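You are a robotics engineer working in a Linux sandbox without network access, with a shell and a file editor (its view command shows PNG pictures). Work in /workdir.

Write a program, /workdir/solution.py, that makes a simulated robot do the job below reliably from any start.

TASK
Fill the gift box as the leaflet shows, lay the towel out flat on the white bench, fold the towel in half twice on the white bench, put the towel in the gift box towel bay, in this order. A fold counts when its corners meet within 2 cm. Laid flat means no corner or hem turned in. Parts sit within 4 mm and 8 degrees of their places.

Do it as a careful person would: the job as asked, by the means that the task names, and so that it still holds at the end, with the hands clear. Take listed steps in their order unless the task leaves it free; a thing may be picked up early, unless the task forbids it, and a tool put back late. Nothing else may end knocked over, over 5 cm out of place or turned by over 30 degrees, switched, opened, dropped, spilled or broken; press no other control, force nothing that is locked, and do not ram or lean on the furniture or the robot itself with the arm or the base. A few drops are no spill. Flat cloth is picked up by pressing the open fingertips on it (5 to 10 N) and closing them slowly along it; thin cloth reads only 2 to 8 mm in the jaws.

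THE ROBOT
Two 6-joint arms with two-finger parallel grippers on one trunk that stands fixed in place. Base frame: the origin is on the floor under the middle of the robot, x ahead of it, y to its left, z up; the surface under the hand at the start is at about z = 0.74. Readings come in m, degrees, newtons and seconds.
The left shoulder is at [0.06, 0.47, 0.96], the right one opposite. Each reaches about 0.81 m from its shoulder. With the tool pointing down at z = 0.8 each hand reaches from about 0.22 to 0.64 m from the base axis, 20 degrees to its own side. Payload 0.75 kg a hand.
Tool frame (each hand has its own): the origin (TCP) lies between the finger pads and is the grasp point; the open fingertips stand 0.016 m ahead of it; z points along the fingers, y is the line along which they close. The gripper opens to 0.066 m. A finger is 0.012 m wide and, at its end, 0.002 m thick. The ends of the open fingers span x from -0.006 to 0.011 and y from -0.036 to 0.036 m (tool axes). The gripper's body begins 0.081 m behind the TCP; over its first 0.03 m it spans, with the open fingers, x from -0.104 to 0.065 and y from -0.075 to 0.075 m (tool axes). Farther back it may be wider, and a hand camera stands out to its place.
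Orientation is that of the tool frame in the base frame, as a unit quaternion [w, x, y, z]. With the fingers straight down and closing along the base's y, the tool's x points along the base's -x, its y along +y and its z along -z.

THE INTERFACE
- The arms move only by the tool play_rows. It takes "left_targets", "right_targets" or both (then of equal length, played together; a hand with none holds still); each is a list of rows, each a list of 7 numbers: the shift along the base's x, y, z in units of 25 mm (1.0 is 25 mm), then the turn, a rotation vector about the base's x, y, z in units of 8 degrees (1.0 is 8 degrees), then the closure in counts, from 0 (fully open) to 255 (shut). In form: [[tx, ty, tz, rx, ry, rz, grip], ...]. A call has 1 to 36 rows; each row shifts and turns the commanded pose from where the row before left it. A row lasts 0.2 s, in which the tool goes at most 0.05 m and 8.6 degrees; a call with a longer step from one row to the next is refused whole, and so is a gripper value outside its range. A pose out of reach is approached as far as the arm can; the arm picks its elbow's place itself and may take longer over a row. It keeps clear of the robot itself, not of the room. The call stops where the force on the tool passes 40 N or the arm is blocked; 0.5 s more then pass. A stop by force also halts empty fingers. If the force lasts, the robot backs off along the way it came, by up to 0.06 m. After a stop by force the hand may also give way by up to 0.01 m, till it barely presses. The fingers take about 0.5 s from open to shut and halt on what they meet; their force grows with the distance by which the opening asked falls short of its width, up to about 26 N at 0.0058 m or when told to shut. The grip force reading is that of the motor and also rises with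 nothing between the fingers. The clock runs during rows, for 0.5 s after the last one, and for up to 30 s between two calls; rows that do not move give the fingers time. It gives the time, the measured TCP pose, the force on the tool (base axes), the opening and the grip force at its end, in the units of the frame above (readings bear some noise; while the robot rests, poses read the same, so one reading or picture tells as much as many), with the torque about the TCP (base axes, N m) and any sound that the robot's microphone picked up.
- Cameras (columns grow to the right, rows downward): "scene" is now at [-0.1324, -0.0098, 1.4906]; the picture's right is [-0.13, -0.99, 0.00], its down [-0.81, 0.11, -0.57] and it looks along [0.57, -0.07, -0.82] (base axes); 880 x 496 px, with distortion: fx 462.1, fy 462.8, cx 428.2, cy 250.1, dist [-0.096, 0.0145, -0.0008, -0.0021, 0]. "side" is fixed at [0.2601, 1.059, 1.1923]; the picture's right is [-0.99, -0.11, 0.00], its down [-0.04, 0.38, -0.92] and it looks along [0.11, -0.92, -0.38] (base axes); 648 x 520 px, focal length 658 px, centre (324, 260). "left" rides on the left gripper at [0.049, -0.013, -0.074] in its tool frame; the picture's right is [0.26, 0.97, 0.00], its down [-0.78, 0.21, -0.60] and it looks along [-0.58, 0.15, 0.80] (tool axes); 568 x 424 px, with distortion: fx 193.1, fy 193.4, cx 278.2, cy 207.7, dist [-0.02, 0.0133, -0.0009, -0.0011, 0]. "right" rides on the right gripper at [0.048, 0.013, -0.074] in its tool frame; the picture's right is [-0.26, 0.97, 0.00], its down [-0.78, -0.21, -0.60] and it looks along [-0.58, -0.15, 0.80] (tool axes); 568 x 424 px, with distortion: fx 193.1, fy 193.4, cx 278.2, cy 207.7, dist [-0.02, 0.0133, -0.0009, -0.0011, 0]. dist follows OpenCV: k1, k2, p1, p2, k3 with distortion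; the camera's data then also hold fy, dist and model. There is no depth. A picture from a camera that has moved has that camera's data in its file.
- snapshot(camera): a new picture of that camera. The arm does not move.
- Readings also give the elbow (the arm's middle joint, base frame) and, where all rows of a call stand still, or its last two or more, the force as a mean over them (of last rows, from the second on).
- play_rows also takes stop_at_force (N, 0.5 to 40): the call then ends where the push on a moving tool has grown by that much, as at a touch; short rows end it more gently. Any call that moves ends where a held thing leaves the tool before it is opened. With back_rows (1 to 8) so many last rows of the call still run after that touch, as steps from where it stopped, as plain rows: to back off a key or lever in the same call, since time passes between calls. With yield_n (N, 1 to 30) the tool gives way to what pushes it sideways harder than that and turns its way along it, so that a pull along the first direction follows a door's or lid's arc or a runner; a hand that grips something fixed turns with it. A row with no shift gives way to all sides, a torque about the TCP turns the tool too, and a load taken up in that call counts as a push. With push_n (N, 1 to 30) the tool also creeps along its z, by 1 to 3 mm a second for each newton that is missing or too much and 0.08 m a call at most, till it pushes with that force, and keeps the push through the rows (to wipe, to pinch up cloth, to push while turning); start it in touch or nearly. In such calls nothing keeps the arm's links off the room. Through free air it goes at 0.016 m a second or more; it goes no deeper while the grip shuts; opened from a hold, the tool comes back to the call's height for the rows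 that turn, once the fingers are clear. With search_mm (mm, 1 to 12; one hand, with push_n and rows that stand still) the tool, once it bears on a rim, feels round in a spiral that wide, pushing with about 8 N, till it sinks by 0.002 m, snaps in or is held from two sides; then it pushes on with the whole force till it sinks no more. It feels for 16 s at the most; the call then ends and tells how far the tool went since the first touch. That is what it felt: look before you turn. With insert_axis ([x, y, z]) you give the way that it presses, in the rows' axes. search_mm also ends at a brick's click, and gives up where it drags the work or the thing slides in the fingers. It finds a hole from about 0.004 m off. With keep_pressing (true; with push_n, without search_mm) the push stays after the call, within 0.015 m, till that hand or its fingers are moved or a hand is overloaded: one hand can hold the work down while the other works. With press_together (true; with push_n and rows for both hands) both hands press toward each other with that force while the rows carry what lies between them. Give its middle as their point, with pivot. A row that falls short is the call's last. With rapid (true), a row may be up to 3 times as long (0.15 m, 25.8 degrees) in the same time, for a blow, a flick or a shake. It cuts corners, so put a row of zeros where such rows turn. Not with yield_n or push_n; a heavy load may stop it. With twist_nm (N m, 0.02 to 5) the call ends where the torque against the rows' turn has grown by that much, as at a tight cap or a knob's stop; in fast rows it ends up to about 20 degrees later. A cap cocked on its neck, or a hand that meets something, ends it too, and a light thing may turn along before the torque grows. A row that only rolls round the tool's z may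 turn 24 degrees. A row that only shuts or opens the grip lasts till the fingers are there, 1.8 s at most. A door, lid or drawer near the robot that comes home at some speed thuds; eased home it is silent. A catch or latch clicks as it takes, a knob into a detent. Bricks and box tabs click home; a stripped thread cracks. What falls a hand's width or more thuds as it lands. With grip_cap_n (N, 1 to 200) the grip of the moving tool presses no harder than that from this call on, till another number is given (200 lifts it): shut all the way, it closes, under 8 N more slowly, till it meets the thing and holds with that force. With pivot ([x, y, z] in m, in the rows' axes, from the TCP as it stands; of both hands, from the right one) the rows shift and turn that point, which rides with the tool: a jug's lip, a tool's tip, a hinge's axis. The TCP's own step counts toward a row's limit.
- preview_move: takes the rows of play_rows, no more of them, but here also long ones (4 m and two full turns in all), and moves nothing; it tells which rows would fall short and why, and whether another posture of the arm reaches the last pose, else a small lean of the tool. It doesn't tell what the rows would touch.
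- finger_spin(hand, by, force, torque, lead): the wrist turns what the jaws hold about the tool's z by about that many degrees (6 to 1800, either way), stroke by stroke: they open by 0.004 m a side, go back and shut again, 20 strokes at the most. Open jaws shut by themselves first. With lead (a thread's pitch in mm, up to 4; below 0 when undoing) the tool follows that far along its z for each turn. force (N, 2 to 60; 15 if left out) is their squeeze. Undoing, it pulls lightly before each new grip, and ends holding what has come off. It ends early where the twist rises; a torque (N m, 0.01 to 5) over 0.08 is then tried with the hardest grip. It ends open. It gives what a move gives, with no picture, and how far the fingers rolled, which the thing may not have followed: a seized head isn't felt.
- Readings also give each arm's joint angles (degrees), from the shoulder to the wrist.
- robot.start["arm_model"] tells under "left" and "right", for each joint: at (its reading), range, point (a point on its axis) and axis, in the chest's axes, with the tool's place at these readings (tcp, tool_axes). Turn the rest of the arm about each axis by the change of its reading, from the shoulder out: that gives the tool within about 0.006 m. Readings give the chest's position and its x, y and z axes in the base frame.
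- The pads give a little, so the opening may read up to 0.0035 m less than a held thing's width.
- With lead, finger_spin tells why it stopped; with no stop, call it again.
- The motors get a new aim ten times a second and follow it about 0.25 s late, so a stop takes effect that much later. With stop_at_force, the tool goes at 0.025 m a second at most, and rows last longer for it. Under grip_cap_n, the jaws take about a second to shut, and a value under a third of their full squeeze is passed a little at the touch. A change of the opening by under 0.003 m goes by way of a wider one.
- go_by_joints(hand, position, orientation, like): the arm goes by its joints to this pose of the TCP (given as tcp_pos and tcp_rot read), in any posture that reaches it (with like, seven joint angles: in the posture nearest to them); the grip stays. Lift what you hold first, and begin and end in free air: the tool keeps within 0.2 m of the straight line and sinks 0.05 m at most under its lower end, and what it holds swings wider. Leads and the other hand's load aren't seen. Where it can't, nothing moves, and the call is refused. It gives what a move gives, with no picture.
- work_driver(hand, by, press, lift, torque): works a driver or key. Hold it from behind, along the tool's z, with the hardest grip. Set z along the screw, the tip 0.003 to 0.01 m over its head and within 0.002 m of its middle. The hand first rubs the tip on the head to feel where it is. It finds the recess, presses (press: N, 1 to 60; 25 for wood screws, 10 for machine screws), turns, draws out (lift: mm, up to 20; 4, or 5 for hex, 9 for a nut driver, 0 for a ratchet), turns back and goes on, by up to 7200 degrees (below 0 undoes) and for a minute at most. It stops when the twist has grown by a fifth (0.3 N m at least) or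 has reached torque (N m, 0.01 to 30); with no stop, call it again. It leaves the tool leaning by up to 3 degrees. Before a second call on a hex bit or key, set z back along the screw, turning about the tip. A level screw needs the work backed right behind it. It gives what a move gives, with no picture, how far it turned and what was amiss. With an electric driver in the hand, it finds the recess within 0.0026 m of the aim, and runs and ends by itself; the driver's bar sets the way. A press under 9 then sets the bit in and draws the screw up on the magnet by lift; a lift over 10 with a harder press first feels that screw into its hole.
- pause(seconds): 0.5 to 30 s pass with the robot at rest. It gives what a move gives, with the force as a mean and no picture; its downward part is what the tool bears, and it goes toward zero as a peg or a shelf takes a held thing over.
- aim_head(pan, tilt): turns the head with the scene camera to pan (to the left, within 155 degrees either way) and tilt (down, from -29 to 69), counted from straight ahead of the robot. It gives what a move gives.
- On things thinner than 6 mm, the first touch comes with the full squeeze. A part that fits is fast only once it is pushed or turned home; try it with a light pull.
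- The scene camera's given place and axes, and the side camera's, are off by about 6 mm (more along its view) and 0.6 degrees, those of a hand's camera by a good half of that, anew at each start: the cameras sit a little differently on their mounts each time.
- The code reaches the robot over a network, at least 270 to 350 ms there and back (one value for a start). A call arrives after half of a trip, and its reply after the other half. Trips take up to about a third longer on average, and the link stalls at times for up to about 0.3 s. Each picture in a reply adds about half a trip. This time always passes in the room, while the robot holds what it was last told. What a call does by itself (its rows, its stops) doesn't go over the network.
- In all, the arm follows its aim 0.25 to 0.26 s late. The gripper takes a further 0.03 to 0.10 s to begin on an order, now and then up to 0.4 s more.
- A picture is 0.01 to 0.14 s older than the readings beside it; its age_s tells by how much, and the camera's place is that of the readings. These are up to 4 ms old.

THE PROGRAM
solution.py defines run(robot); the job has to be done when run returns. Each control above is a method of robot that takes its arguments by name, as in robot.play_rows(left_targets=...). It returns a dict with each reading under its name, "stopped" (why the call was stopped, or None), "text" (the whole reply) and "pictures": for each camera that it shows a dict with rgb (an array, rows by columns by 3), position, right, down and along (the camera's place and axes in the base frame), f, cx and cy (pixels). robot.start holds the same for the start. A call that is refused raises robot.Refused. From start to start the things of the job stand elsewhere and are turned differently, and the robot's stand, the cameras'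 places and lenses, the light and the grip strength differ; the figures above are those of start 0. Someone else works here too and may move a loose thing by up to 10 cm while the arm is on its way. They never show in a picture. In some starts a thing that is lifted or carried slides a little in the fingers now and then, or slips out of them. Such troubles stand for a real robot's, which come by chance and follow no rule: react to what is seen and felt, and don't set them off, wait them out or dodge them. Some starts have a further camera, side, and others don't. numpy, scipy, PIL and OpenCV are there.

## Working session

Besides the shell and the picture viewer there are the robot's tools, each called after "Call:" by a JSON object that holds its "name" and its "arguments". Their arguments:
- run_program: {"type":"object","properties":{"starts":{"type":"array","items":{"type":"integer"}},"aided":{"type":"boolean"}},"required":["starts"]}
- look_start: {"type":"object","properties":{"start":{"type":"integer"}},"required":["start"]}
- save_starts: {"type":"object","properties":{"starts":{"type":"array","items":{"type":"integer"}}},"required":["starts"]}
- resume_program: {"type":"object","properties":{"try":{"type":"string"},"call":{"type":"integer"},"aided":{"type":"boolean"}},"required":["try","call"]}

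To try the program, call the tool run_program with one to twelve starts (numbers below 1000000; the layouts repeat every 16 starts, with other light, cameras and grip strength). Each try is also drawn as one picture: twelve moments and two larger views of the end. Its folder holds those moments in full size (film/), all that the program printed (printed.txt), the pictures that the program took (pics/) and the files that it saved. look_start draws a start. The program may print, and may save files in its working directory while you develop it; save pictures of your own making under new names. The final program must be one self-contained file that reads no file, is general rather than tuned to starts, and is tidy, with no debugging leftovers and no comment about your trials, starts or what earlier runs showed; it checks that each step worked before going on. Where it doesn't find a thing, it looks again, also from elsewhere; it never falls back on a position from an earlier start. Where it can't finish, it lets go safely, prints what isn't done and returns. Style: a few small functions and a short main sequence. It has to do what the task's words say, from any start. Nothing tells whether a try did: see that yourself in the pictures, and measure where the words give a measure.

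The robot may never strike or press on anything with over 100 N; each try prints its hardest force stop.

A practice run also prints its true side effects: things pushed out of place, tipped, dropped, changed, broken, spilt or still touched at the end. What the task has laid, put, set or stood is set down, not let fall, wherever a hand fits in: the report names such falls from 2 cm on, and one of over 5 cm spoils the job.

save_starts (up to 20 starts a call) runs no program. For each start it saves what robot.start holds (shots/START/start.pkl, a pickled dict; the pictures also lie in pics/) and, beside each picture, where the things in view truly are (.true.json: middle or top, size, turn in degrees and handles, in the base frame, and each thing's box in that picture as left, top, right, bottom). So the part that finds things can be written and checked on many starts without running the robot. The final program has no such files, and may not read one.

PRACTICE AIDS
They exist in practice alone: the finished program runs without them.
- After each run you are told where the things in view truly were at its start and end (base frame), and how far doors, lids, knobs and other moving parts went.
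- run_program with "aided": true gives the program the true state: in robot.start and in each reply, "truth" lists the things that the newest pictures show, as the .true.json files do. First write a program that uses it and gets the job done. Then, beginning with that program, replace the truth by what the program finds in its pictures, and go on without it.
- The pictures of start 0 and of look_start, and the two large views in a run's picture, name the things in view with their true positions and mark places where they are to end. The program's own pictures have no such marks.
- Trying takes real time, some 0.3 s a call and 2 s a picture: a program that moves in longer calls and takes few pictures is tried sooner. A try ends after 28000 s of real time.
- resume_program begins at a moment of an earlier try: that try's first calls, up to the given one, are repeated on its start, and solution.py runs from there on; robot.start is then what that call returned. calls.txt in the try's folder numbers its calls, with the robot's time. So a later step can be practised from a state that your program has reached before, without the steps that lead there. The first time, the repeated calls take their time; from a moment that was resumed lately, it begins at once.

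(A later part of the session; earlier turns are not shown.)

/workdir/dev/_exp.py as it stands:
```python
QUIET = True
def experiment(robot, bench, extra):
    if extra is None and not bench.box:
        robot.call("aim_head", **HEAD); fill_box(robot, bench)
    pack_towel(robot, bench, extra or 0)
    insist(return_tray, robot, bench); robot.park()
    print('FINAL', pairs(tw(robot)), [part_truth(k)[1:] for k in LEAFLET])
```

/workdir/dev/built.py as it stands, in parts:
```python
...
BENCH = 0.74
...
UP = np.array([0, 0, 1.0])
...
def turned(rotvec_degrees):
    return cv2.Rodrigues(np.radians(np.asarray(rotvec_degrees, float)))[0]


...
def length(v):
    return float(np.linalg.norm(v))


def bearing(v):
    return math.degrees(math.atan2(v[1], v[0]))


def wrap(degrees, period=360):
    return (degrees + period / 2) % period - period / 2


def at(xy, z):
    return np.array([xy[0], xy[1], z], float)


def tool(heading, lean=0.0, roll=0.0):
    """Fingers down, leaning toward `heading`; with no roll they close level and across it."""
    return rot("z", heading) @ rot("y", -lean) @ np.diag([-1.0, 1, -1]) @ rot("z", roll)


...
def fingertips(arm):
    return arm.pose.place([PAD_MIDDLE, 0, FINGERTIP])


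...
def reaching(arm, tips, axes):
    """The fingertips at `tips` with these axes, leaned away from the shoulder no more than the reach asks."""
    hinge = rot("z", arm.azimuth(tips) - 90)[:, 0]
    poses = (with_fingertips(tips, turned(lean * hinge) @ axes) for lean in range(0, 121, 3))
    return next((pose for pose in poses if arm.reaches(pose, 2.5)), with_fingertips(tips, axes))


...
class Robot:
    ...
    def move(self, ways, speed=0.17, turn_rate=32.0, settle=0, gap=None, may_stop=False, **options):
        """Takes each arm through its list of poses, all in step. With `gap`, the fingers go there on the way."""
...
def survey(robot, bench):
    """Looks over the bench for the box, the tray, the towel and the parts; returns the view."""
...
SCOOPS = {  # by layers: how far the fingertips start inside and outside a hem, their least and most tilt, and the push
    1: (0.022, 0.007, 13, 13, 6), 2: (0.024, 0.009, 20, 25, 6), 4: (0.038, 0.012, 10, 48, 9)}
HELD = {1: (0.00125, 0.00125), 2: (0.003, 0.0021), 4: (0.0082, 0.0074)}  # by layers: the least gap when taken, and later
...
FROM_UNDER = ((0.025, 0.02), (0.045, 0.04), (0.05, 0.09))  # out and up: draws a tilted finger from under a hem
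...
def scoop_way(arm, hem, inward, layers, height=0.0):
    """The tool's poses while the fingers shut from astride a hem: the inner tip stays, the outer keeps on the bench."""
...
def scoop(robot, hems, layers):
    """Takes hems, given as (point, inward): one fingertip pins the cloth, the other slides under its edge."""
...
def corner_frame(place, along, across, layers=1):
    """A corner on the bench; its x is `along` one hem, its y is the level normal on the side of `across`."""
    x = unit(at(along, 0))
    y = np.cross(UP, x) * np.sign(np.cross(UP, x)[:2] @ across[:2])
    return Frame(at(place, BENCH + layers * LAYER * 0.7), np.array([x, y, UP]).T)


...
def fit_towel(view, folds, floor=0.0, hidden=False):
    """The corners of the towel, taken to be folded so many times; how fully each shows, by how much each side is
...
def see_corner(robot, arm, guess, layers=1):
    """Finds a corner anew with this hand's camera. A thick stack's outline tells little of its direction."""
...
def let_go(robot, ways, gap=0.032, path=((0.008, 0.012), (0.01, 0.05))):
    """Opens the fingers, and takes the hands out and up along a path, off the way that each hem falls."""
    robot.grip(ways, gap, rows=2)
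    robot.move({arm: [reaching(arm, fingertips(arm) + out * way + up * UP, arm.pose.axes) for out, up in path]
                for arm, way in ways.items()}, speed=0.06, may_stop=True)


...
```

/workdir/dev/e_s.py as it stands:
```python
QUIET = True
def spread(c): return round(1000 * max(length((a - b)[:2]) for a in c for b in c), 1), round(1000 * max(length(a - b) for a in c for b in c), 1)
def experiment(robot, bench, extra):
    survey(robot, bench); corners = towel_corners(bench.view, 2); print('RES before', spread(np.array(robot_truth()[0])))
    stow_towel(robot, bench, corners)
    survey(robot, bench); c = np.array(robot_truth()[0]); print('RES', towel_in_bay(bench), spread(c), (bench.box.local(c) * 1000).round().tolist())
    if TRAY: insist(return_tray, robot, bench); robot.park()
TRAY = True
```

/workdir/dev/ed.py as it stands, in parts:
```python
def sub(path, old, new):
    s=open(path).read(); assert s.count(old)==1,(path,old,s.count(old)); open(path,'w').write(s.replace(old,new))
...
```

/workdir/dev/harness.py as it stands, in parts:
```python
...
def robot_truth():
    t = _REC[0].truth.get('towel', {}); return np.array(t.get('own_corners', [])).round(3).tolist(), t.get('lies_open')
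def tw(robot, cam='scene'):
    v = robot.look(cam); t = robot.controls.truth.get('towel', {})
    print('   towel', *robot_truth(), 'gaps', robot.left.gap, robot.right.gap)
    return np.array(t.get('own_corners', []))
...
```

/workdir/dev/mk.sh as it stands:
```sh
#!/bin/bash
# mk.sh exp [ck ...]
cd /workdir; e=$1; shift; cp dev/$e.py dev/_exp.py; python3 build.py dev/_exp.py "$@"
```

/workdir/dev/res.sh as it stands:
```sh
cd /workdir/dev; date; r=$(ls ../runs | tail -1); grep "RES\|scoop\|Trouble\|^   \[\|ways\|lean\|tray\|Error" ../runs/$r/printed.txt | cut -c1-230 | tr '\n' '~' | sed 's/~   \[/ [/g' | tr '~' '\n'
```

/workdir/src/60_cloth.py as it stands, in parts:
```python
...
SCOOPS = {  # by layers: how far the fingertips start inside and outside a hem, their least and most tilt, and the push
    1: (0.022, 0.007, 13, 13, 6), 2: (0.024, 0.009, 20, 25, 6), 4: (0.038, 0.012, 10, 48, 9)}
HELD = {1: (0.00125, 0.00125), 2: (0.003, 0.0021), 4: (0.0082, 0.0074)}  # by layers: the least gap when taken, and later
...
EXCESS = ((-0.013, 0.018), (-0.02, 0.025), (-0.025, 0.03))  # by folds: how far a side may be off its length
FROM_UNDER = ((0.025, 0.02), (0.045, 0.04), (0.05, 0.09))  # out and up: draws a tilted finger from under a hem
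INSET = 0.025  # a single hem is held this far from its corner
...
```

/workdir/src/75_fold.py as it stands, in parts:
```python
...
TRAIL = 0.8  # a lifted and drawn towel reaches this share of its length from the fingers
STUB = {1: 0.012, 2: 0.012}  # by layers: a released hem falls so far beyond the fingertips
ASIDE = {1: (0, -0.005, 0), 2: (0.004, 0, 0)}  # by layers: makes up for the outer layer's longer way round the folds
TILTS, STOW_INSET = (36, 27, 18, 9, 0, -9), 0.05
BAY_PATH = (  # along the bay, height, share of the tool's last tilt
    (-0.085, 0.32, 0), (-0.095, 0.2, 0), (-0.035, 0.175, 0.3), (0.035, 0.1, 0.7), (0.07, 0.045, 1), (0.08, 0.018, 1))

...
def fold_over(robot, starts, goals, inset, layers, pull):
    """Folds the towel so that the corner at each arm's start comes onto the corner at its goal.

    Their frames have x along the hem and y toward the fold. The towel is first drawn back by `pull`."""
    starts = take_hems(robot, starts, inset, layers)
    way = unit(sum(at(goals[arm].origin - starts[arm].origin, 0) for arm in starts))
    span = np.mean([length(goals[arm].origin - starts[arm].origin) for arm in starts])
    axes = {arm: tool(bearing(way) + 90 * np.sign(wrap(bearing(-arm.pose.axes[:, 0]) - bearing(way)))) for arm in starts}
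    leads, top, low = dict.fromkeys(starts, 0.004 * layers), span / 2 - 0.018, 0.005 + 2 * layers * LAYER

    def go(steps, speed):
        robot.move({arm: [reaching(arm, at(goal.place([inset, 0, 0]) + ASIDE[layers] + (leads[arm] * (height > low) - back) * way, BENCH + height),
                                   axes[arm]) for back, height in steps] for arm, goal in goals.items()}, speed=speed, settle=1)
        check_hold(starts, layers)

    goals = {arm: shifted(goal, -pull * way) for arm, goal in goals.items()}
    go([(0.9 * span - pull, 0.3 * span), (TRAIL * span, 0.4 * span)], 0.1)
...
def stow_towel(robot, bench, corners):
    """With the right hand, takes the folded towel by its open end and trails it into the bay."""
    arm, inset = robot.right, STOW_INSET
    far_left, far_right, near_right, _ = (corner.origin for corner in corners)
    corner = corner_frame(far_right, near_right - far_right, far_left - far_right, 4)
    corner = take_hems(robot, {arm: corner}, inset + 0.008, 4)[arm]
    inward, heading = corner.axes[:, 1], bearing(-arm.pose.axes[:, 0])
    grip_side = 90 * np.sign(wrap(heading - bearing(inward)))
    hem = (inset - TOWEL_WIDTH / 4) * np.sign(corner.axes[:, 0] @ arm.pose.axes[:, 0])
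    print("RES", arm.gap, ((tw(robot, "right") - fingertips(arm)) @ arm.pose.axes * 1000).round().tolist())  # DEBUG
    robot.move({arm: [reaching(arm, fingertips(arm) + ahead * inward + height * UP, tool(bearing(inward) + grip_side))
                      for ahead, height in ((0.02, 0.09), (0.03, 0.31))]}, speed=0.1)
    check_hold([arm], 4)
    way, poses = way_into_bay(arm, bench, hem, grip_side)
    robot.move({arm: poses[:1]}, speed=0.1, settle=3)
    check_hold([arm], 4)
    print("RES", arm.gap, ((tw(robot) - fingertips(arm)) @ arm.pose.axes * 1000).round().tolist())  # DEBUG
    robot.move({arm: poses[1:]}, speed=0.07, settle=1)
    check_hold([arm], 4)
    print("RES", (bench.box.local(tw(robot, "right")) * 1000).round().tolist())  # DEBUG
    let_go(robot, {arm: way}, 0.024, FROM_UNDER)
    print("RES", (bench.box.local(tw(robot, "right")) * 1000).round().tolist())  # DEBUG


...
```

```bash
cd /workdir && for s in 24 25 27 29 31; do echo "=== $s"; awk '/STEP stow/{f=1} /== checkpoint/{f=0} f' runs/062_start$s/printed.txt | grep "STEP\|scoop\|RES\|ways\|corner right\|lean\|touch\|stow t" | sed 's/np.float64//g; s/\.0\b//g; s/  */ /g; s/(z .*//' | cut -c1-170; done
```

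```text
=== 24
STEP stow_towel
 lean 0 0 [50. 46. 69. 12. 53. 49.] [ 45. 43. 89. 77. 30. -15.]
 corner right [-1. -5. 0.] 1 corner 3 off [ 7. -4. -5.] 
 lean 0 0 [50. 50. 71. 13. 47. 47.] [ 45. 49. 89. 87. 29. -26.]
 touch [((0.5), (16))]
 scoop [('right', 0.0079)]
 lean 0 0 [50. 45. 70. 12. 52. 48.] [ 45. 43. 90. 78. 30. -16.]
 corner right [-0. 0. 0.] 1 corner 3 off [13. -1. -4.] 
 lean 0 0 [50. 50. 71. 13. 47. 47.] [ 45. 49. 89. 87. 29. -26.]
 touch [((0.5), (14.3))]
 scoop [('right', 0.0083)]
RES 0.0083 [[-34, -10, -15], [-26, -13, -6], [-45, 13, -21], [-47, -10, -19]]
stow towel: the towel slipped out of the fingers
=== 25
STEP stow_towel
 lean 3 0 [57. 59. 43. 6. 62. 60.] [52. 52. 72. 62. 28. 7.]
 corner right [ 1. -3. 0.] 1 corner 1 off [ 2. 7. -5.] 
 lean 12 0 [59. 59. 54. -5. 48. 69.] [51. 57. 71. 70. 26. -2.]
 touch [((0.8), (11.9))]
 scoop [('right', 0.0089)]
RES 0.0089 [[-47, 7, -30], [-55, -13, -29], [-45, -14, -22], [-52, -14, -7]]
 ways [((0.64), [0.9, -0.5], [-0.18, 0.19, -0.97]), ((0.66), [0.9, -0.5], [-0.18, 0.32, -0.93]), ((0.78), [-0.9, 0.5], [0.39, -0.05, -0.92])]
stow towel: the towel slipped out of the fingers
=== 27
STEP stow_towel
 lean 0 0 [47. 41. 78. 14. 49. 43.] [ 41. 40. 95. 80. 33. -22.]
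 corner right [-1. -2. 0.] 1 corner 1 off [11. -1. -3.] 
 lean 0 0 [47. 46. 79. 15. 43. 41.] [ 41. 47. 94. 88. 32. -32.]
 touch [((-0), (17.1))]
 scoop [('right', 0.007)]
 lean 0 0 [47. 41. 79. 14. 49. 42.] [ 41. 40. 96. 80. 33. -23.]
 corner right [-9. -6. 0.] 0.98 corner 1 off [15. 2. 1.] 
 lean 0 0 [47. 44. 83. 16. 42. 40.] [ 41. 45. 98. -89. -32. 144.]
 touch [((0.1), (14.4))]
 scoop [('right', 0.0083)]
RES 0.0083 [[-38, 9, -30], [-39, -26, -17], [-48, -14, -16], [-44, -15, -6]]
stow towel: the towel slipped out of the fingers
STEP stow_towel
 lean 0 0 [52. 42. 77. 11. 48. 52.] [ 47. 40. 97. 87. 26. -22.]
 corner right [ 3. -1. 0.] 1 corner 2 off [11. -3. -0.] 
 lean 0 0 [52. 47. 77. 12. 43. 51.] [ 47. 46. 95. -83. -26. 146.]
 touch [((0.2), (11.8))]
 scoop [('right', 0.0085)]
RES 0.0085 [[-29, 11, -33], [-35, -3, -37], [-37, -15, -16], [-35, -18, -11]]
 ways [((0.44), [-0.1, -1], [0.02, 0.31, -0.95]), ((0.64), [-0.1, -1], [0.03, 0.45, -0.89]), ((0.74), [-0.1, -1], [0.01, 0.16, -0.99])]
RES 0.008 [[-28, 11, -29], [-37, -3, -27], [-35, -15, -10], [-33, -28, 5]]
RES [[-113, 76, 61], [-122, 92, 53], [-120, 96, 32], [-99, 118, 22]]
RES [[-118, 100, 52], [-121, 110, 42], [-122, 103, 28], [-100, 126, 12]]
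=== 29
STEP stow_towel
 lean 0 0 [48. 44. 72. 13. 52. 42.] [ 42. 43. 90. 75. 34. -18.]
 corner right [-0. -4. 0.] 1 corner 3 off [ 6. 5. -6.] 
 lean 0 0 [48. 49. 73. 15. 47. 40.] [ 42. 49. 89. 83. 33. -27.]
 touch [((0), (15.2))]
 scoop [('right', 0.0085)]
RES 0.0085 [[-40, -12, -17], [-37, -22, -9], [-38, 7, -22], [-50, -1, -29]]
stow towel: the towel slipped out of the fingers
=== 31
STEP stow_towel
 lean 0 0 [53. 44. 72. 10. 50. 57.] [ 48. 41. 93. 85. 23. -18.]
 corner right [-1. -3. 0.] 1 corner 3 off [ -1. -10. -7.] 
 lean 0 0 [53. 48. 74. 11. 44. 56.] [ 48. 47. 93. -82. -23. 148.]
 touch [((-0.2), (16.3))]
 scoop [('right', 0.0082)]
 lean 0 0 [53. 44. 73. 10. 49. 57.] [ 48. 41. 94. 87. 23. -19.]
 corner right [-2. 30. 0.] 0.11 corner 3 off [-11. -24. -7.] 
stow towel: a corner of the towel is not where it was seen
STEP stow_towel
 lean 0 0 [54. 53. 55. 10. 58. 55.] [50. 47. 81. 70. 27. -3.]
 corner right [-0. -2. 0.] 1 corner 3 off [ 2. -8. -7.] 
 lean 0 0 [54. 57. 57. 10. 53. 54.] [ 50. 53. 80. 80. 26. -14.]
 touch [((-0.2), (14.6))]
 scoop [('right', 0.0118)]
RES 0.0118 [[-57, -12, -13], [-52, -15, -3], [-57, 4, -19], [-57, -6, -25]]
 ways [((0.39), [0.1, -1], [-0.03, 0.31, -0.95]), ((0.59), [0.1, -1], [-0.04, 0.45, -0.89]), ((0.69), [0.1, -1], [-0.01, 0.16, -0.99])]
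RES 0.0109 [[-44, -37, 2], [117, -12, 145], [-60, 6, -9], [-56, -18, -12]]
RES [[-124, 107, 14], [1, -28, 7], [-146, 67, 47], [-144, 89, 37]]
RES [[-123, 108, 7], [1, -28, 7], [-135, 101, 19], [-137, 104, 10]]
```

```bash
cd /workdir && cp -r src src_062 && cat > dev/e_c.py <<'E'
QUIET = True
def spread(c): return round(1000 * max(length((a - b)[:2]) for a in c for b in c), 1)
def rel(c): return f"{spread(c)} {((c - c[0]) * 1000).round()[1:, :2].astype(int).tolist()} z {((c[:, 2] - BENCH) * 1000).round()} at {c[0][:2]}"
def experiment(robot, bench, extra):
    arm = robot.left; HELD[4] = (0.004, 0.004)
    for sc, tilt, last in VARIANTS:
        survey(robot, bench); cs, fills, excess, _ = fit_towel(bench.view, 2); print("RES lying", rel(np.array(robot_truth()[0])), (excess * 1000).round())
        if not sc: return
        SCOOPS[4] = sc; fl, fr, nr, nl = (c.origin for c in cs)
        corner = corner_frame(fl, nl - fl, fr - fl, 4); inward = corner.axes[:, 1]; hem = (fl + nl) / 2
        pose = scoop_way(arm, hem, inward, 4, 0.046)[0]
        robot.move({arm: [reaching(arm, at(pose.origin, BENCH + 0.18), pose.axes), pose]}, settle=1, gap=sum(sc[:2]))
        seen = see_corner(robot, arm, corner, 4); hem = hem + inward * ((seen.origin - corner.origin) @ inward)
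        scoop(robot, {arm: (hem, inward)}, 4)
        heading = bearing(-arm.pose.axes[:, 0]); side = 90 * np.sign(wrap(heading - bearing(inward)))
        t0 = fingertips(arm)
        robot.move({arm: [reaching(arm, at(t0 + ahead * inward, BENCH + height), tool(bearing(inward) + side)) for ahead, height in ((0.03, 0.1), (0.12, 0.27))]}, speed=0.1, settle=3)
        c = tw(robot); print("RES hang", arm.gap, ((c - fingertips(arm)) @ arm.pose.axes * 1000).round().astype(int).tolist())
        way, up = np.array([0, 1.0, 0]), tool(-90 + side); middle = np.array([0.40, 0.14, BENCH])
        robot.move({arm: [reaching(arm, middle + along * way + height * UP, turned(share * tilt * np.cross(-way, UP)) @ up) for along, height, share in ((-0.14, 0.25, 0), (-0.035, 0.15, 0.3), (0.035, 0.08, 0.7), (0.07, 0.035, 1), last)]}, speed=0.08, settle=1)
        print("RES held", rel(tw(robot)), fingertips(arm))
        let_go(robot, {arm: way}, 0.03, FROM_UNDER)
VARIANTS = [((0.04, 0.012, 16, 32, 8), 32, (0.085, 0.014, 1))] * 2 + [(None, 0, 0)]
E
dev/mk.sh e_c runs/044_start18/ck_done3_375.pkl
```

```text
runs/044_start18/ck_done3_375.pkl resume at call 375
```

Call:
{"name": "resume_program", "arguments": {"try": "044_start18", "call": 375, "aided": true}}

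```text
start 18: the program ran to its end; ended at 766 s after 29 calls; force stops 0; side effects: gift tray was pushed out of place; picture: runs/063_start18/film.png
truly, at the start (base frame, m): gift box middle [0.437, -0.391, 0.758], turned -99.0 degrees; shampoo bottle middle [0.46, 0.12, 0.781], turned 76.0 degrees; body wash bottle middle [0.548, 0.013, 0.781], turned -71.0 degrees; lotion bottle middle [0.399, 0.131, 0.781], turned -75.0 degrees; bath oil bottle middle [0.292, 0.023, 0.781], turned -162.0 degrees; bath salt jar middle [0.417, 0.033, 0.766], turned -16.0 degrees; hand cream jar middle [0.475, -0.163, 0.763], turned 28.0 degrees; candle tin middle [0.277, -0.073, 0.761], turned -12.0 degrees; towel middle [0.41, 0.329, 0.773], its own corners [[0.281, 0.344, 0.744], [0.42, 0.4, 0.749], [0.536, 0.285, 0.747], [0.436, 0.396, 0.749]], 22% lying open; white bench top [0.54, -0.03, 0.74], turned -90.0 degrees; gift box towel bay top [0.448, -0.322, 0.744], turned -99.0 degrees; towel tray middle [0.49, 0.368, 0.751], turned -113.0 degrees
truly, at the end (base frame, m): gift box middle [0.437, -0.391, 0.758], turned -99.0 degrees; shampoo bottle middle [0.509, -0.535, 0.785], turned -12.0 degrees; body wash bottle middle [0.449, -0.524, 0.785], turned -89.0 degrees; lotion bottle middle [0.387, -0.516, 0.785], turned -63.0 degrees; bath oil bottle middle [0.326, -0.506, 0.785], turned 119.0 degrees; bath salt jar middle [0.512, -0.466, 0.77], turned -145.0 degrees; hand cream jar middle [0.427, -0.453, 0.767], turned 60.0 degrees; candle tin middle [0.343, -0.44, 0.765], turned -31.0 degrees; towel middle [0.397, 0.139, 0.753], its own corners [[0.458, 0.058, 0.743], [0.462, 0.027, 0.746], [0.452, 0.038, 0.763], [0.461, 0.054, 0.776]],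 26% lying open; white bench top [0.54, -0.03, 0.74], turned -90.0 degrees; gift box towel bay top [0.448, -0.322, 0.744], turned -99.0 degrees; grey lead middle [0.334, -0.855, 0.743]; grey plug middle [0.472, -0.809, 0.746], turned -90.0 degrees; grey plug middle [0.472, -0.901, 0.746], turned -90.0 degrees
```

```bash
cd /workdir && bash dev/res.sh | grep -v "^  lean"
```

```text
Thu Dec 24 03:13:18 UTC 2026
   [376 scene]
RES lying 16.1 [[1, -4], [1, -11], [-1, 5]] z [ 3.  9. 15. 29.] at [0.464 0.034] [ 7. 20. -5. 18.]
  scoop [('left', 0.0098)] [384 scene]
RES hang 0.0092 [[-54, 8, 203], [-60, -3, 195], [-58, -12, 189], [-69, -26, 165]] [386 scene]
RES held 29.0 [[5, -28], [1, -29], [11, -11]] z [ 3.  8. 14. 35.] at [0.449 0.057] [0.394 0.22  0.752] [390 scene]
RES lying 29.0 [[5, -28], [1, -29], [11, -11]] z [ 3.  7. 13. 35.] at [0.449 0.057] [-12.  29.  -9.  20.]
  scoop [('left', 0.0101)] [398 scene]
RES hang 0.0101 [[-62, 9, 203], [-69, -9, 195], [-56, -13, 182], [-66, -28, 160]] [400 scene]
RES held 31.3 [[4, -31], [-7, -20], [3, -4]] z [ 3.  8. 24. 36.] at [0.458 0.059] [0.394 0.22  0.755] [404 scene]
RES lying 31.3 [[4, -31], [-6, -20], [3, -4]] z [ 3.  6. 23. 36.] at [0.458 0.058] [ 7. 10.  2. 21.]
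```

```bash
cd /workdir && PYTHONPATH=dev python3 - <<'E'
from ed import *
sub('src/60_cloth.py','(0.038, 0.012, 10, 48, 9)','(0.053, 0.009, 10, 48, 9)')
sub('src/60_cloth.py','FROM_UNDER = ((0.025, 0.02), (0.045, 0.04), (0.05, 0.09))','FROM_UNDER = ((0.03, 0.022), (0.058, 0.042), (0.065, 0.09))')
p='src/75_fold.py'
sub(p,'(-0.085, 0.32, 0), (-0.095, 0.2, 0), (-0.035, 0.175, 0.3), (0.035, 0.1, 0.7), (0.07, 0.045, 1), (0.08, 0.018, 1))','(-0.085, 0.3, 0), (-0.095, 0.188, 0), (-0.04, 0.163, 0.3), (0.025, 0.093, 0.7), (0.058, 0.043, 1), (0.068, 0.018, 1))')
sub(p,'(0, -0.005, 0)','(0, -0.002, 0)')
sub(p,'STUB = {1: 0.012, 2: 0.012}','STUB = {1: 0.012, 2: 0.017}')
sub(p,'dict.fromkeys(starts, 0.004 * layers)','dict.fromkeys(starts, 0.001 + 0.003 * layers)')
sub(p,'(0.03, 0.31))]','(0.03, 0.29))]')
E
sed -i 's/^TRAY = True/TRAY = False/' dev/e_s.py; dev/mk.sh e_s runs/044_start18/ck_done3_375.pkl
```

```text
runs/044_start18/ck_done3_375.pkl resume at call 375
```

Call:
{"name": "resume_program", "arguments": {"try": "044_start18", "call": 375, "aided": true}}

```text
start 18: the program ran to its end; ended at 740 s after 18 calls; force stops 0; side effects: gift tray was pushed out of place; picture: runs/064_start18/film.png
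truly, at the start (base frame, m): gift box middle [0.437, -0.391, 0.758], turned -99.0 degrees; shampoo bottle middle [0.46, 0.12, 0.781], turned 76.0 degrees; body wash bottle middle [0.548, 0.013, 0.781], turned -71.0 degrees; lotion bottle middle [0.399, 0.131, 0.781], turned -75.0 degrees; bath oil bottle middle [0.292, 0.023, 0.781], turned -162.0 degrees; bath salt jar middle [0.417, 0.033, 0.766], turned -16.0 degrees; hand cream jar middle [0.475, -0.163, 0.763], turned 28.0 degrees; candle tin middle [0.277, -0.073, 0.761], turned -12.0 degrees; towel middle [0.41, 0.329, 0.773], its own corners [[0.281, 0.344, 0.744], [0.42, 0.4, 0.749], [0.536, 0.285, 0.747], [0.436, 0.396, 0.749]], 22% lying open; white bench top [0.54, -0.03, 0.74], turned -90.0 degrees; gift box towel bay top [0.448, -0.322, 0.744], turned -99.0 degrees; towel tray middle [0.49, 0.368, 0.751], turned -113.0 degrees
truly, at the end (base frame, m): gift box middle [0.437, -0.391, 0.758], turned -99.0 degrees; shampoo bottle middle [0.509, -0.535, 0.785], turned -12.0 degrees; body wash bottle middle [0.449, -0.524, 0.785], turned -89.0 degrees; lotion bottle middle [0.387, -0.516, 0.785], turned -63.0 degrees; bath oil bottle middle [0.326, -0.506, 0.785], turned 119.0 degrees; bath salt jar middle [0.512, -0.466, 0.77], turned -145.0 degrees; hand cream jar middle [0.427, -0.453, 0.767], turned 59.0 degrees; candle tin middle [0.343, -0.44, 0.765], turned -31.0 degrees; towel middle [0.494, -0.319, 0.762], its own corners [[0.591, -0.288, 0.787], [0.596, -0.287, 0.798], [0.601, -0.293, 0.806], [0.578, -0.282, 0.813]], 24% lying open; white bench top [0.54, -0.03, 0.74], turned -90.0 degrees; gift box towel bay top [0.448, -0.322, 0.744], turned -99.0 degrees; grey lead middle [0.334, -0.855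, 0.743]; grey plug middle [0.472, -0.809, 0.746], turned -90.0 degrees; grey plug middle [0.472, -0.901, 0.746], turned -90.0 degrees
```

```bash
cd /workdir && bash dev/res.sh | grep -v "^  lean" | sed 's/\.0\b//g; s/np.float64//g'
```

```text
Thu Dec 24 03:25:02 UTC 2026
   [376 scene]
RES before (16.1, 26.5)
  scoop [('right', 0.0129)] [383 right]
RES 0.0129 [[-37, -20, -13], [-39, -21, -20], [-44, -12, -46], [-42, 13, -38]]
  ways [((0.23), [1, -0.1], [-0.45, 0.07, -0.89]), ((0.28), [1, -0.1], [-0.5, 0.11, -0.86]), ((0.55), [1, -0.1], [-0.31, 0.05, -0.95])] [386 scene]
RES 0.0101 [[-22, -24, -7], [-25, -24, -19], [-34, -10, -43], [-33, 11, -35]] [388 right]
RES [[-108, 90, 24], [-111, 96, 33], [-120, 94, 61], [-118, 72, 64]] [391 right]
RES [[-122, 139, 47], [-124, 144, 58], [-119, 149, 66], [-127, 125, 73]] [393 scene]
RES False (25.5, 29.7) [[-123, 139, 47], [-124, 144, 58], [-119, 149, 66], [-127, 125, 73]]
```

```bash
cd /workdir; ls; wc -l src/*; cat src/75_fold.py
```

```text
build.py
dev
pics
runs
shots
solution.py
src
src_040
src_041
src_043
src_044
src_057
src_062
start0
v
    11 src/00_head.py
    48 src/05_job.py
    89 src/10_geometry.py
   157 src/20_view.py
   308 src/30_things.py
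   280 src/40_robot.py
   191 src/45_bench.py
   236 src/50_parts.py
   144 src/55_pack.py
   212 src/60_cloth.py
   112 src/62_room.py
   134 src/65_hang.py
    96 src/70_spread.py
   127 src/75_fold.py
    91 src/90_main.py
  2236 total
# ---------------------------------------------------------------- folding the towel and stowing it

TRAIL = 0.8  # a lifted and drawn towel reaches this share of its length from the fingers
STUB = {1: 0.012, 2: 0.017}  # by layers: a released hem falls so far beyond the fingertips
ASIDE = {1: (0, -0.002, 0), 2: (0.004, 0, 0)}  # by layers: makes up for the outer layer's longer way round the folds
TILTS, STOW_INSET = (36, 27, 18, 9, 0, -9), 0.05
BAY_PATH = (  # along the bay, height, share of the tool's last tilt
    (-0.085, 0.3, 0), (-0.095, 0.188, 0), (-0.04, 0.163, 0.3), (0.025, 0.093, 0.7), (0.058, 0.043, 1), (0.068, 0.018, 1))


def swapped(corner):
    return Frame(corner.origin, corner.axes[:, [1, 0, 2]])


def lower_hem(robot, arm, way, stretch):
    """How far the lower layer's hem lies beyond the fingertips, judged over a stretch on the camera's side."""
    view, steps = robot.look(arm.hand), np.arange(-0.02, 0.06, 0.0005)
    beside = np.cross(UP, way) * np.sign(np.cross(UP, way) @ arm.pose.axes[:, 0])
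    points = at(fingertips(arm), BENCH + LAYER) + steps[:, None, None] * way + np.arange(0.007, stretch, 0.001)[:, None] * beside
    return steps[np.argmax(view.sample(towel_evidence(view), view.project(points)).sum(1).cumsum())]


def fold_over(robot, starts, goals, inset, layers, pull):
    """Folds the towel so that the corner at each arm's start comes onto the corner at its goal.

    Their frames have x along the hem and y toward the fold. The towel is first drawn back by `pull`."""
    starts = take_hems(robot, starts, inset, layers)
    way = unit(sum(at(goals[arm].origin - starts[arm].origin, 0) for arm in starts))
    span = np.mean([length(goals[arm].origin - starts[arm].origin) for arm in starts])
    axes = {arm: tool(bearing(way) + 90 * np.sign(wrap(bearing(-arm.pose.axes[:, 0]) - bearing(way)))) for arm in starts}
    leads, top, low = dict.fromkeys(starts, 0.001 + 0.003 * layers), span / 2 - 0.018, 0.005 + 2 * layers * LAYER

    def go(steps, speed):
        robot.move({arm: [reaching(arm, at(goal.place([inset, 0, 0]) + ASIDE[layers] + (leads[arm] * (height > low) - back) * way, BENCH + height),
                                   axes[arm]) for back, height in steps] for arm, goal in goals.items()}, speed=speed, settle=1)
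        check_hold(starts, layers)

    goals = {arm: shifted(goal, -pull * way) for arm, goal in goals.items()}
    go([(0.9 * span - pull, 0.3 * span), (TRAIL * span, 0.4 * span)], 0.1)
    for tolerance in (0.0048, 0.007, 0.01, 0.013):
        view = robot.look("scene")
        goals = {arm: fit_corner(view, goal, 0.05)[0] for arm, goal in goals.items()}
        if layers == 1:
            goals = {arm: see_corner(robot, arm, goal) for arm, goal in goals.items()}
        print("  goal", [robot.controls.near(goal.origin) for goal in goals.values()])  # DEBUG
        go([(span / 2, top), (top - 0.004, top), (0.036, 0.048 + layers * LAYER), (0.015, low), (0.004, low)], 0.07)
        misses = {arm: lower_hem(robot, arm, way, min(inset - 0.005, 0.04)) - STUB[layers] for arm in starts}
        print("  misses", [round(1000 * m) for m in misses.values()], [fingertips(arm) for arm in starts], robot_truth())  # DEBUG
        if max(map(abs, misses.values())) < tolerance:
            break
        go([(0.04, 0.05), (span / 2, top), (TRAIL * span, 0.4 * span)], 0.1)
        leads = {arm: leads[arm] + 0.6 * misses[arm] for arm in starts}
    else:
        raise Trouble("the towel's hems do not come to meet")
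    let_go(robot, dict.fromkeys(starts, way))
    print([pairs(tw(robot, arm.hand)) for arm in starts][-1])  # DEBUG


def fold_lengthwise(robot, bench, corners):
    """With both hands, lays the near long hem on the far one."""
    far_left, far_right, near_right, near_left = corners
    crease = np.mean([corner.origin[0] for corner in corners])
    fold_over(robot, {robot.left: near_left, robot.right: near_right}, {robot.left: far_left, robot.right: far_right},
              INSET, 1, max(crease - max(bench.front + 0.03, 0.31), 0.01))


def fold_across(robot, bench, corners):
    """With the left hand, lays the strip's left end on its right end."""
    far_left, far_right, _, _ = corners
    fold_over(robot, {robot.left: swapped(far_left)}, {robot.left: swapped(far_right)}, 0.05, 2,
              max(towel_site(bench, -0.1)[1] + 0.08 - far_right.origin[1], 0.015))


def way_into_bay(arm, bench, hem, grip_side):
    """The direction and the poses of the best way to trail the folded towel into its bay, held `hem` off its middle."""
    obstacles, options = Obstacles(bench.heights(towel=False)), []
    for sign, tilt in itertools.product((1, -1), TILTS):
        way = sign * bench.box.axes[:, 1]
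        upright = tool(bearing(-way) + grip_side)
        middle = bench.box.place(BAY_MIDDLE) + upright[:, 0] * hem
        poses = [reaching(arm, middle + along * way + height * UP, turned(share * tilt * np.cross(-way, UP)) @ upright)
                 for along, height, share in BAY_PATH]
        room = min(obstacles.room(pose.place(gripper_points(arm.hand, 0.024))) for pose in poses[-2:])
        if room and all(arm.reaches(pose) and arm.bend(pose) > 8 for pose in poses):
            askew = length(poses[-1].axes[:, 2] - unit(-UP - 0.55 * way))
            options.append((2 * askew + (1.5, 0.5, 0, 0)[room - 1] + abs(arm.solve(poses[-1])[5]) / 400, way, poses))
    if not options:
        raise Trouble("the right hand has no way into the towel bay")
    print("  ways", [(round(o[0], 2), o[1][:2].round(1).tolist(), o[2][-1].axes[:, 2].round(2).tolist()) for o in sorted(options, key=lambda o: o[0])[:3]])  # DEBUG
    return min(options, key=lambda option: option[0])[1:]


def stow_towel(robot, bench, corners):
    """With the right hand, takes the folded towel by its open end and trails it into the bay."""
    arm, inset = robot.right, STOW_INSET
    far_left, far_right, near_right, _ = (corner.origin for corner in corners)
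    corner = corner_frame(far_right, near_right - far_right, far_left - far_right, 4)
    corner = take_hems(robot, {arm: corner}, inset + 0.008, 4)[arm]
    inward, heading = corner.axes[:, 1], bearing(-arm.pose.axes[:, 0])
    grip_side = 90 * np.sign(wrap(heading - bearing(inward)))
    hem = (inset - TOWEL_WIDTH / 4) * np.sign(corner.axes[:, 0] @ arm.pose.axes[:, 0])
    print("RES", arm.gap, ((tw(robot, "right") - fingertips(arm)) @ arm.pose.axes * 1000).round().tolist())  # DEBUG
    robot.move({arm: [reaching(arm, fingertips(arm) + ahead * inward + height * UP, tool(bearing(inward) + grip_side))
                      for ahead, height in ((0.02, 0.09), (0.03, 0.29))]}, speed=0.1)
    check_hold([arm], 4)
    way, poses = way_into_bay(arm, bench, hem, grip_side)
    robot.move({arm: poses[:1]}, speed=0.1, settle=3)
    check_hold([arm], 4)
    print("RES", arm.gap, ((tw(robot) - fingertips(arm)) @ arm.pose.axes * 1000).round().tolist())  # DEBUG
    robot.move({arm: poses[1:]}, speed=0.07, settle=1)
    check_hold([arm], 4)
    print("RES", (bench.box.local(tw(robot, "right")) * 1000).round().tolist())  # DEBUG
    let_go(robot, {arm: way}, 0.024, FROM_UNDER)
    print("RES", (bench.box.local(tw(robot, "right")) * 1000).round().tolist())  # DEBUG


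def towel_in_bay(bench):
    """Whether the last look over the bench shows the towel, neatly folded, inside the bay's walls."""
    view, (a, b) = bench.view, BOX_HALF
    rim = [(-a, -b), (DIVIDER[1], -b), (DIVIDER[1], b), (-a, b)]
    walls = [bench.box.place([(*end, z) for end in ends for z in (0.02, BOX_HEIGHT)]) for ends in zip(rim, np.roll(rim, 1, 0))]
    hidden = view.covered_by(*walls, *bench.hulls()) & (view.likeness(TOWEL_COLOUR) < 0.5)
    corners = towel_corners(view, 2, BOX_FLOOR, hidden)
    return bool(corners) and all(np.all(np.abs(bench.box.local(corner.origin) - BAY_MIDDLE)[:2] < (0.103, b + 0.012))
                                 for corner in corners)
```

```bash
cd /workdir; cat src/90_main.py; cat dev/e_s.py; cat dev/res.sh; cat dev/mk.sh; cat dev/e_all.py
```

```text
# ---------------------------------------------------------------- the job

def lower_towel(robot, bench):
    """Puts the towel down with the hand that holds it highest; the other hand lets go and gets out of the way."""
    arm = max(robot.arms.values(), key=lambda arm: (holds_cloth(arm), arm.closure == 255, fingertips(arm)[2]))
    if arm.closure == 255 and fingertips(arm)[2] > BENCH + 0.05:
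        robot.grip([robot.other(arm)], FULL_GAP)
        robot.park(robot.other(arm))
        put_down(robot, bench, arm)


def free_hands(robot, bench):
    """Sets down whatever the hands hold, and opens them."""
    try:
        (set_part_aside if bench.hold else lower_towel)(robot, bench)
    except (Trouble, robot.controls.Refused) as trouble:
        print("While freeing the hands:", trouble)
    if bench.hold:
        bench.lost, bench.hold = bench.hold.arm.pose.origin, None
    for arm in robot.arms.values():
        if arm.closure == 255:
            robot.grip([arm], min(arm.gap + 0.02, FULL_GAP))


def attempt(step, robot, bench, *arguments):
    """Runs a step; if it goes wrong, says why, frees the hands and returns False."""
    try:
        step(robot, bench, *arguments)
        return True
    except (Trouble, robot.controls.Refused) as trouble:
        print(f"{step.__name__.replace('_', ' ')}: {trouble}")
        print(_tb.format_exc()[-500:] if not isinstance(trouble, Trouble) else "", robot.controls.n)  # DEBUG
        free_hands(robot, bench)
        return False


def insist(step, robot, bench, *arguments, tries=5):
    """Runs a step till it works, with a new look over the bench after each failure."""
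    for _ in range(tries):
        if attempt(step, robot, bench, *arguments):
            return
        attempt(survey, robot, bench)
    raise Trouble(f"gave up on the step '{step.__name__.replace('_', ' ')}'")


def fill_box(robot, bench):
    """Packs the parts step by step; within a step the far pockets first, as the hand reaches over the near ones."""
    insist(calibrate, robot, bench)
    checkpoint(robot, bench, "cal")  # DEBUG
    for kind in sorted(LEAFLET, key=lambda kind: (kind.step, -length(bench.pocket(kind).origin - shoulder("right")))):
        insist(pack_part, robot, bench, kind)
        checkpoint(robot, bench, f"p{len(bench.packed)}")  # DEBUG


def pack_towel(robot, bench, done=0):
    """Takes the towel through its steps and looks after each; one that spoils it has them begun anew."""
    steps, failed = (spread_towel, fold_lengthwise, fold_across, stow_towel), False
    for _ in range(24):
        insist(survey, robot, bench)
        checkpoint(robot, bench, f"done{done}_{robot.controls.n}", done)  # DEBUG
        if done == len(steps) and towel_in_bay(bench):
            return
        corners = towel_corners(bench.view, done - 1) if 0 < done < len(steps) else None
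        done = done if corners else 0
        print("STEP", steps[done].__name__)  # DEBUG
        if attempt(steps[done], robot, bench, corners):
            done, failed = done + 1, False
        else:
            done, failed = 0 if failed else done, True
    raise Trouble("gave up on the towel")


def return_tray(robot, bench):
    if bench.tray_home:
        slide_tray(robot, bench, bench.tray_home, 0.02)


def run(controls):
    robot, bench = Robot(controls), Bench()
    robot.call("aim_head", **HEAD)
    try:
        fill_box(robot, bench)
        pack_towel(robot, bench)
    except Trouble as trouble:
        left = [f"the {kind.name}" for kind in LEAFLET if kind not in bench.packed] + ["the towel"]
        print(f"Not done ({trouble}). Still to be packed: {', '.join(left)}.")
    try:
        insist(return_tray, robot, bench)
        robot.park()
    except (Trouble, controls.Refused) as trouble:
        print(f"The tray is not back in its place, or the hands are not clear ({trouble}).")
QUIET = True
def spread(c): return round(1000 * max(length((a - b)[:2]) for a in c for b in c), 1), round(1000 * max(length(a - b) for a in c for b in c), 1)
def experiment(robot, bench, extra):
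    survey(robot, bench); corners = towel_corners(bench.view, 2); print('RES before', spread(np.array(robot_truth()[0])))
    stow_towel(robot, bench, corners)
    survey(robot, bench); c = np.array(robot_truth()[0]); print('RES', towel_in_bay(bench), spread(c), (bench.box.local(c) * 1000).round().tolist())
    if TRAY: insist(return_tray, robot, bench); robot.park()
TRAY = False
cd /workdir/dev; date; r=$(ls ../runs | tail -1); grep "RES\|scoop\|Trouble\|^   \[\|ways\|lean\|tray\|Error" ../runs/$r/printed.txt | cut -c1-230 | tr '\n' '~' | sed 's/~   \[/ [/g' | tr '~' '\n'
#!/bin/bash
# mk.sh exp [ck ...]
cd /workdir; e=$1; shift; cp dev/$e.py dev/_exp.py; python3 build.py dev/_exp.py "$@"
QUIET = True
def experiment(robot, bench, extra):
    if extra is None and not bench.box:
        robot.call("aim_head", **HEAD); fill_box(robot, bench)
    pack_towel(robot, bench, extra or 0)
    insist(return_tray, robot, bench); robot.park()
    print('FINAL', pairs(tw(robot)), [part_truth(k)[1:] for k in LEAFLET])
```

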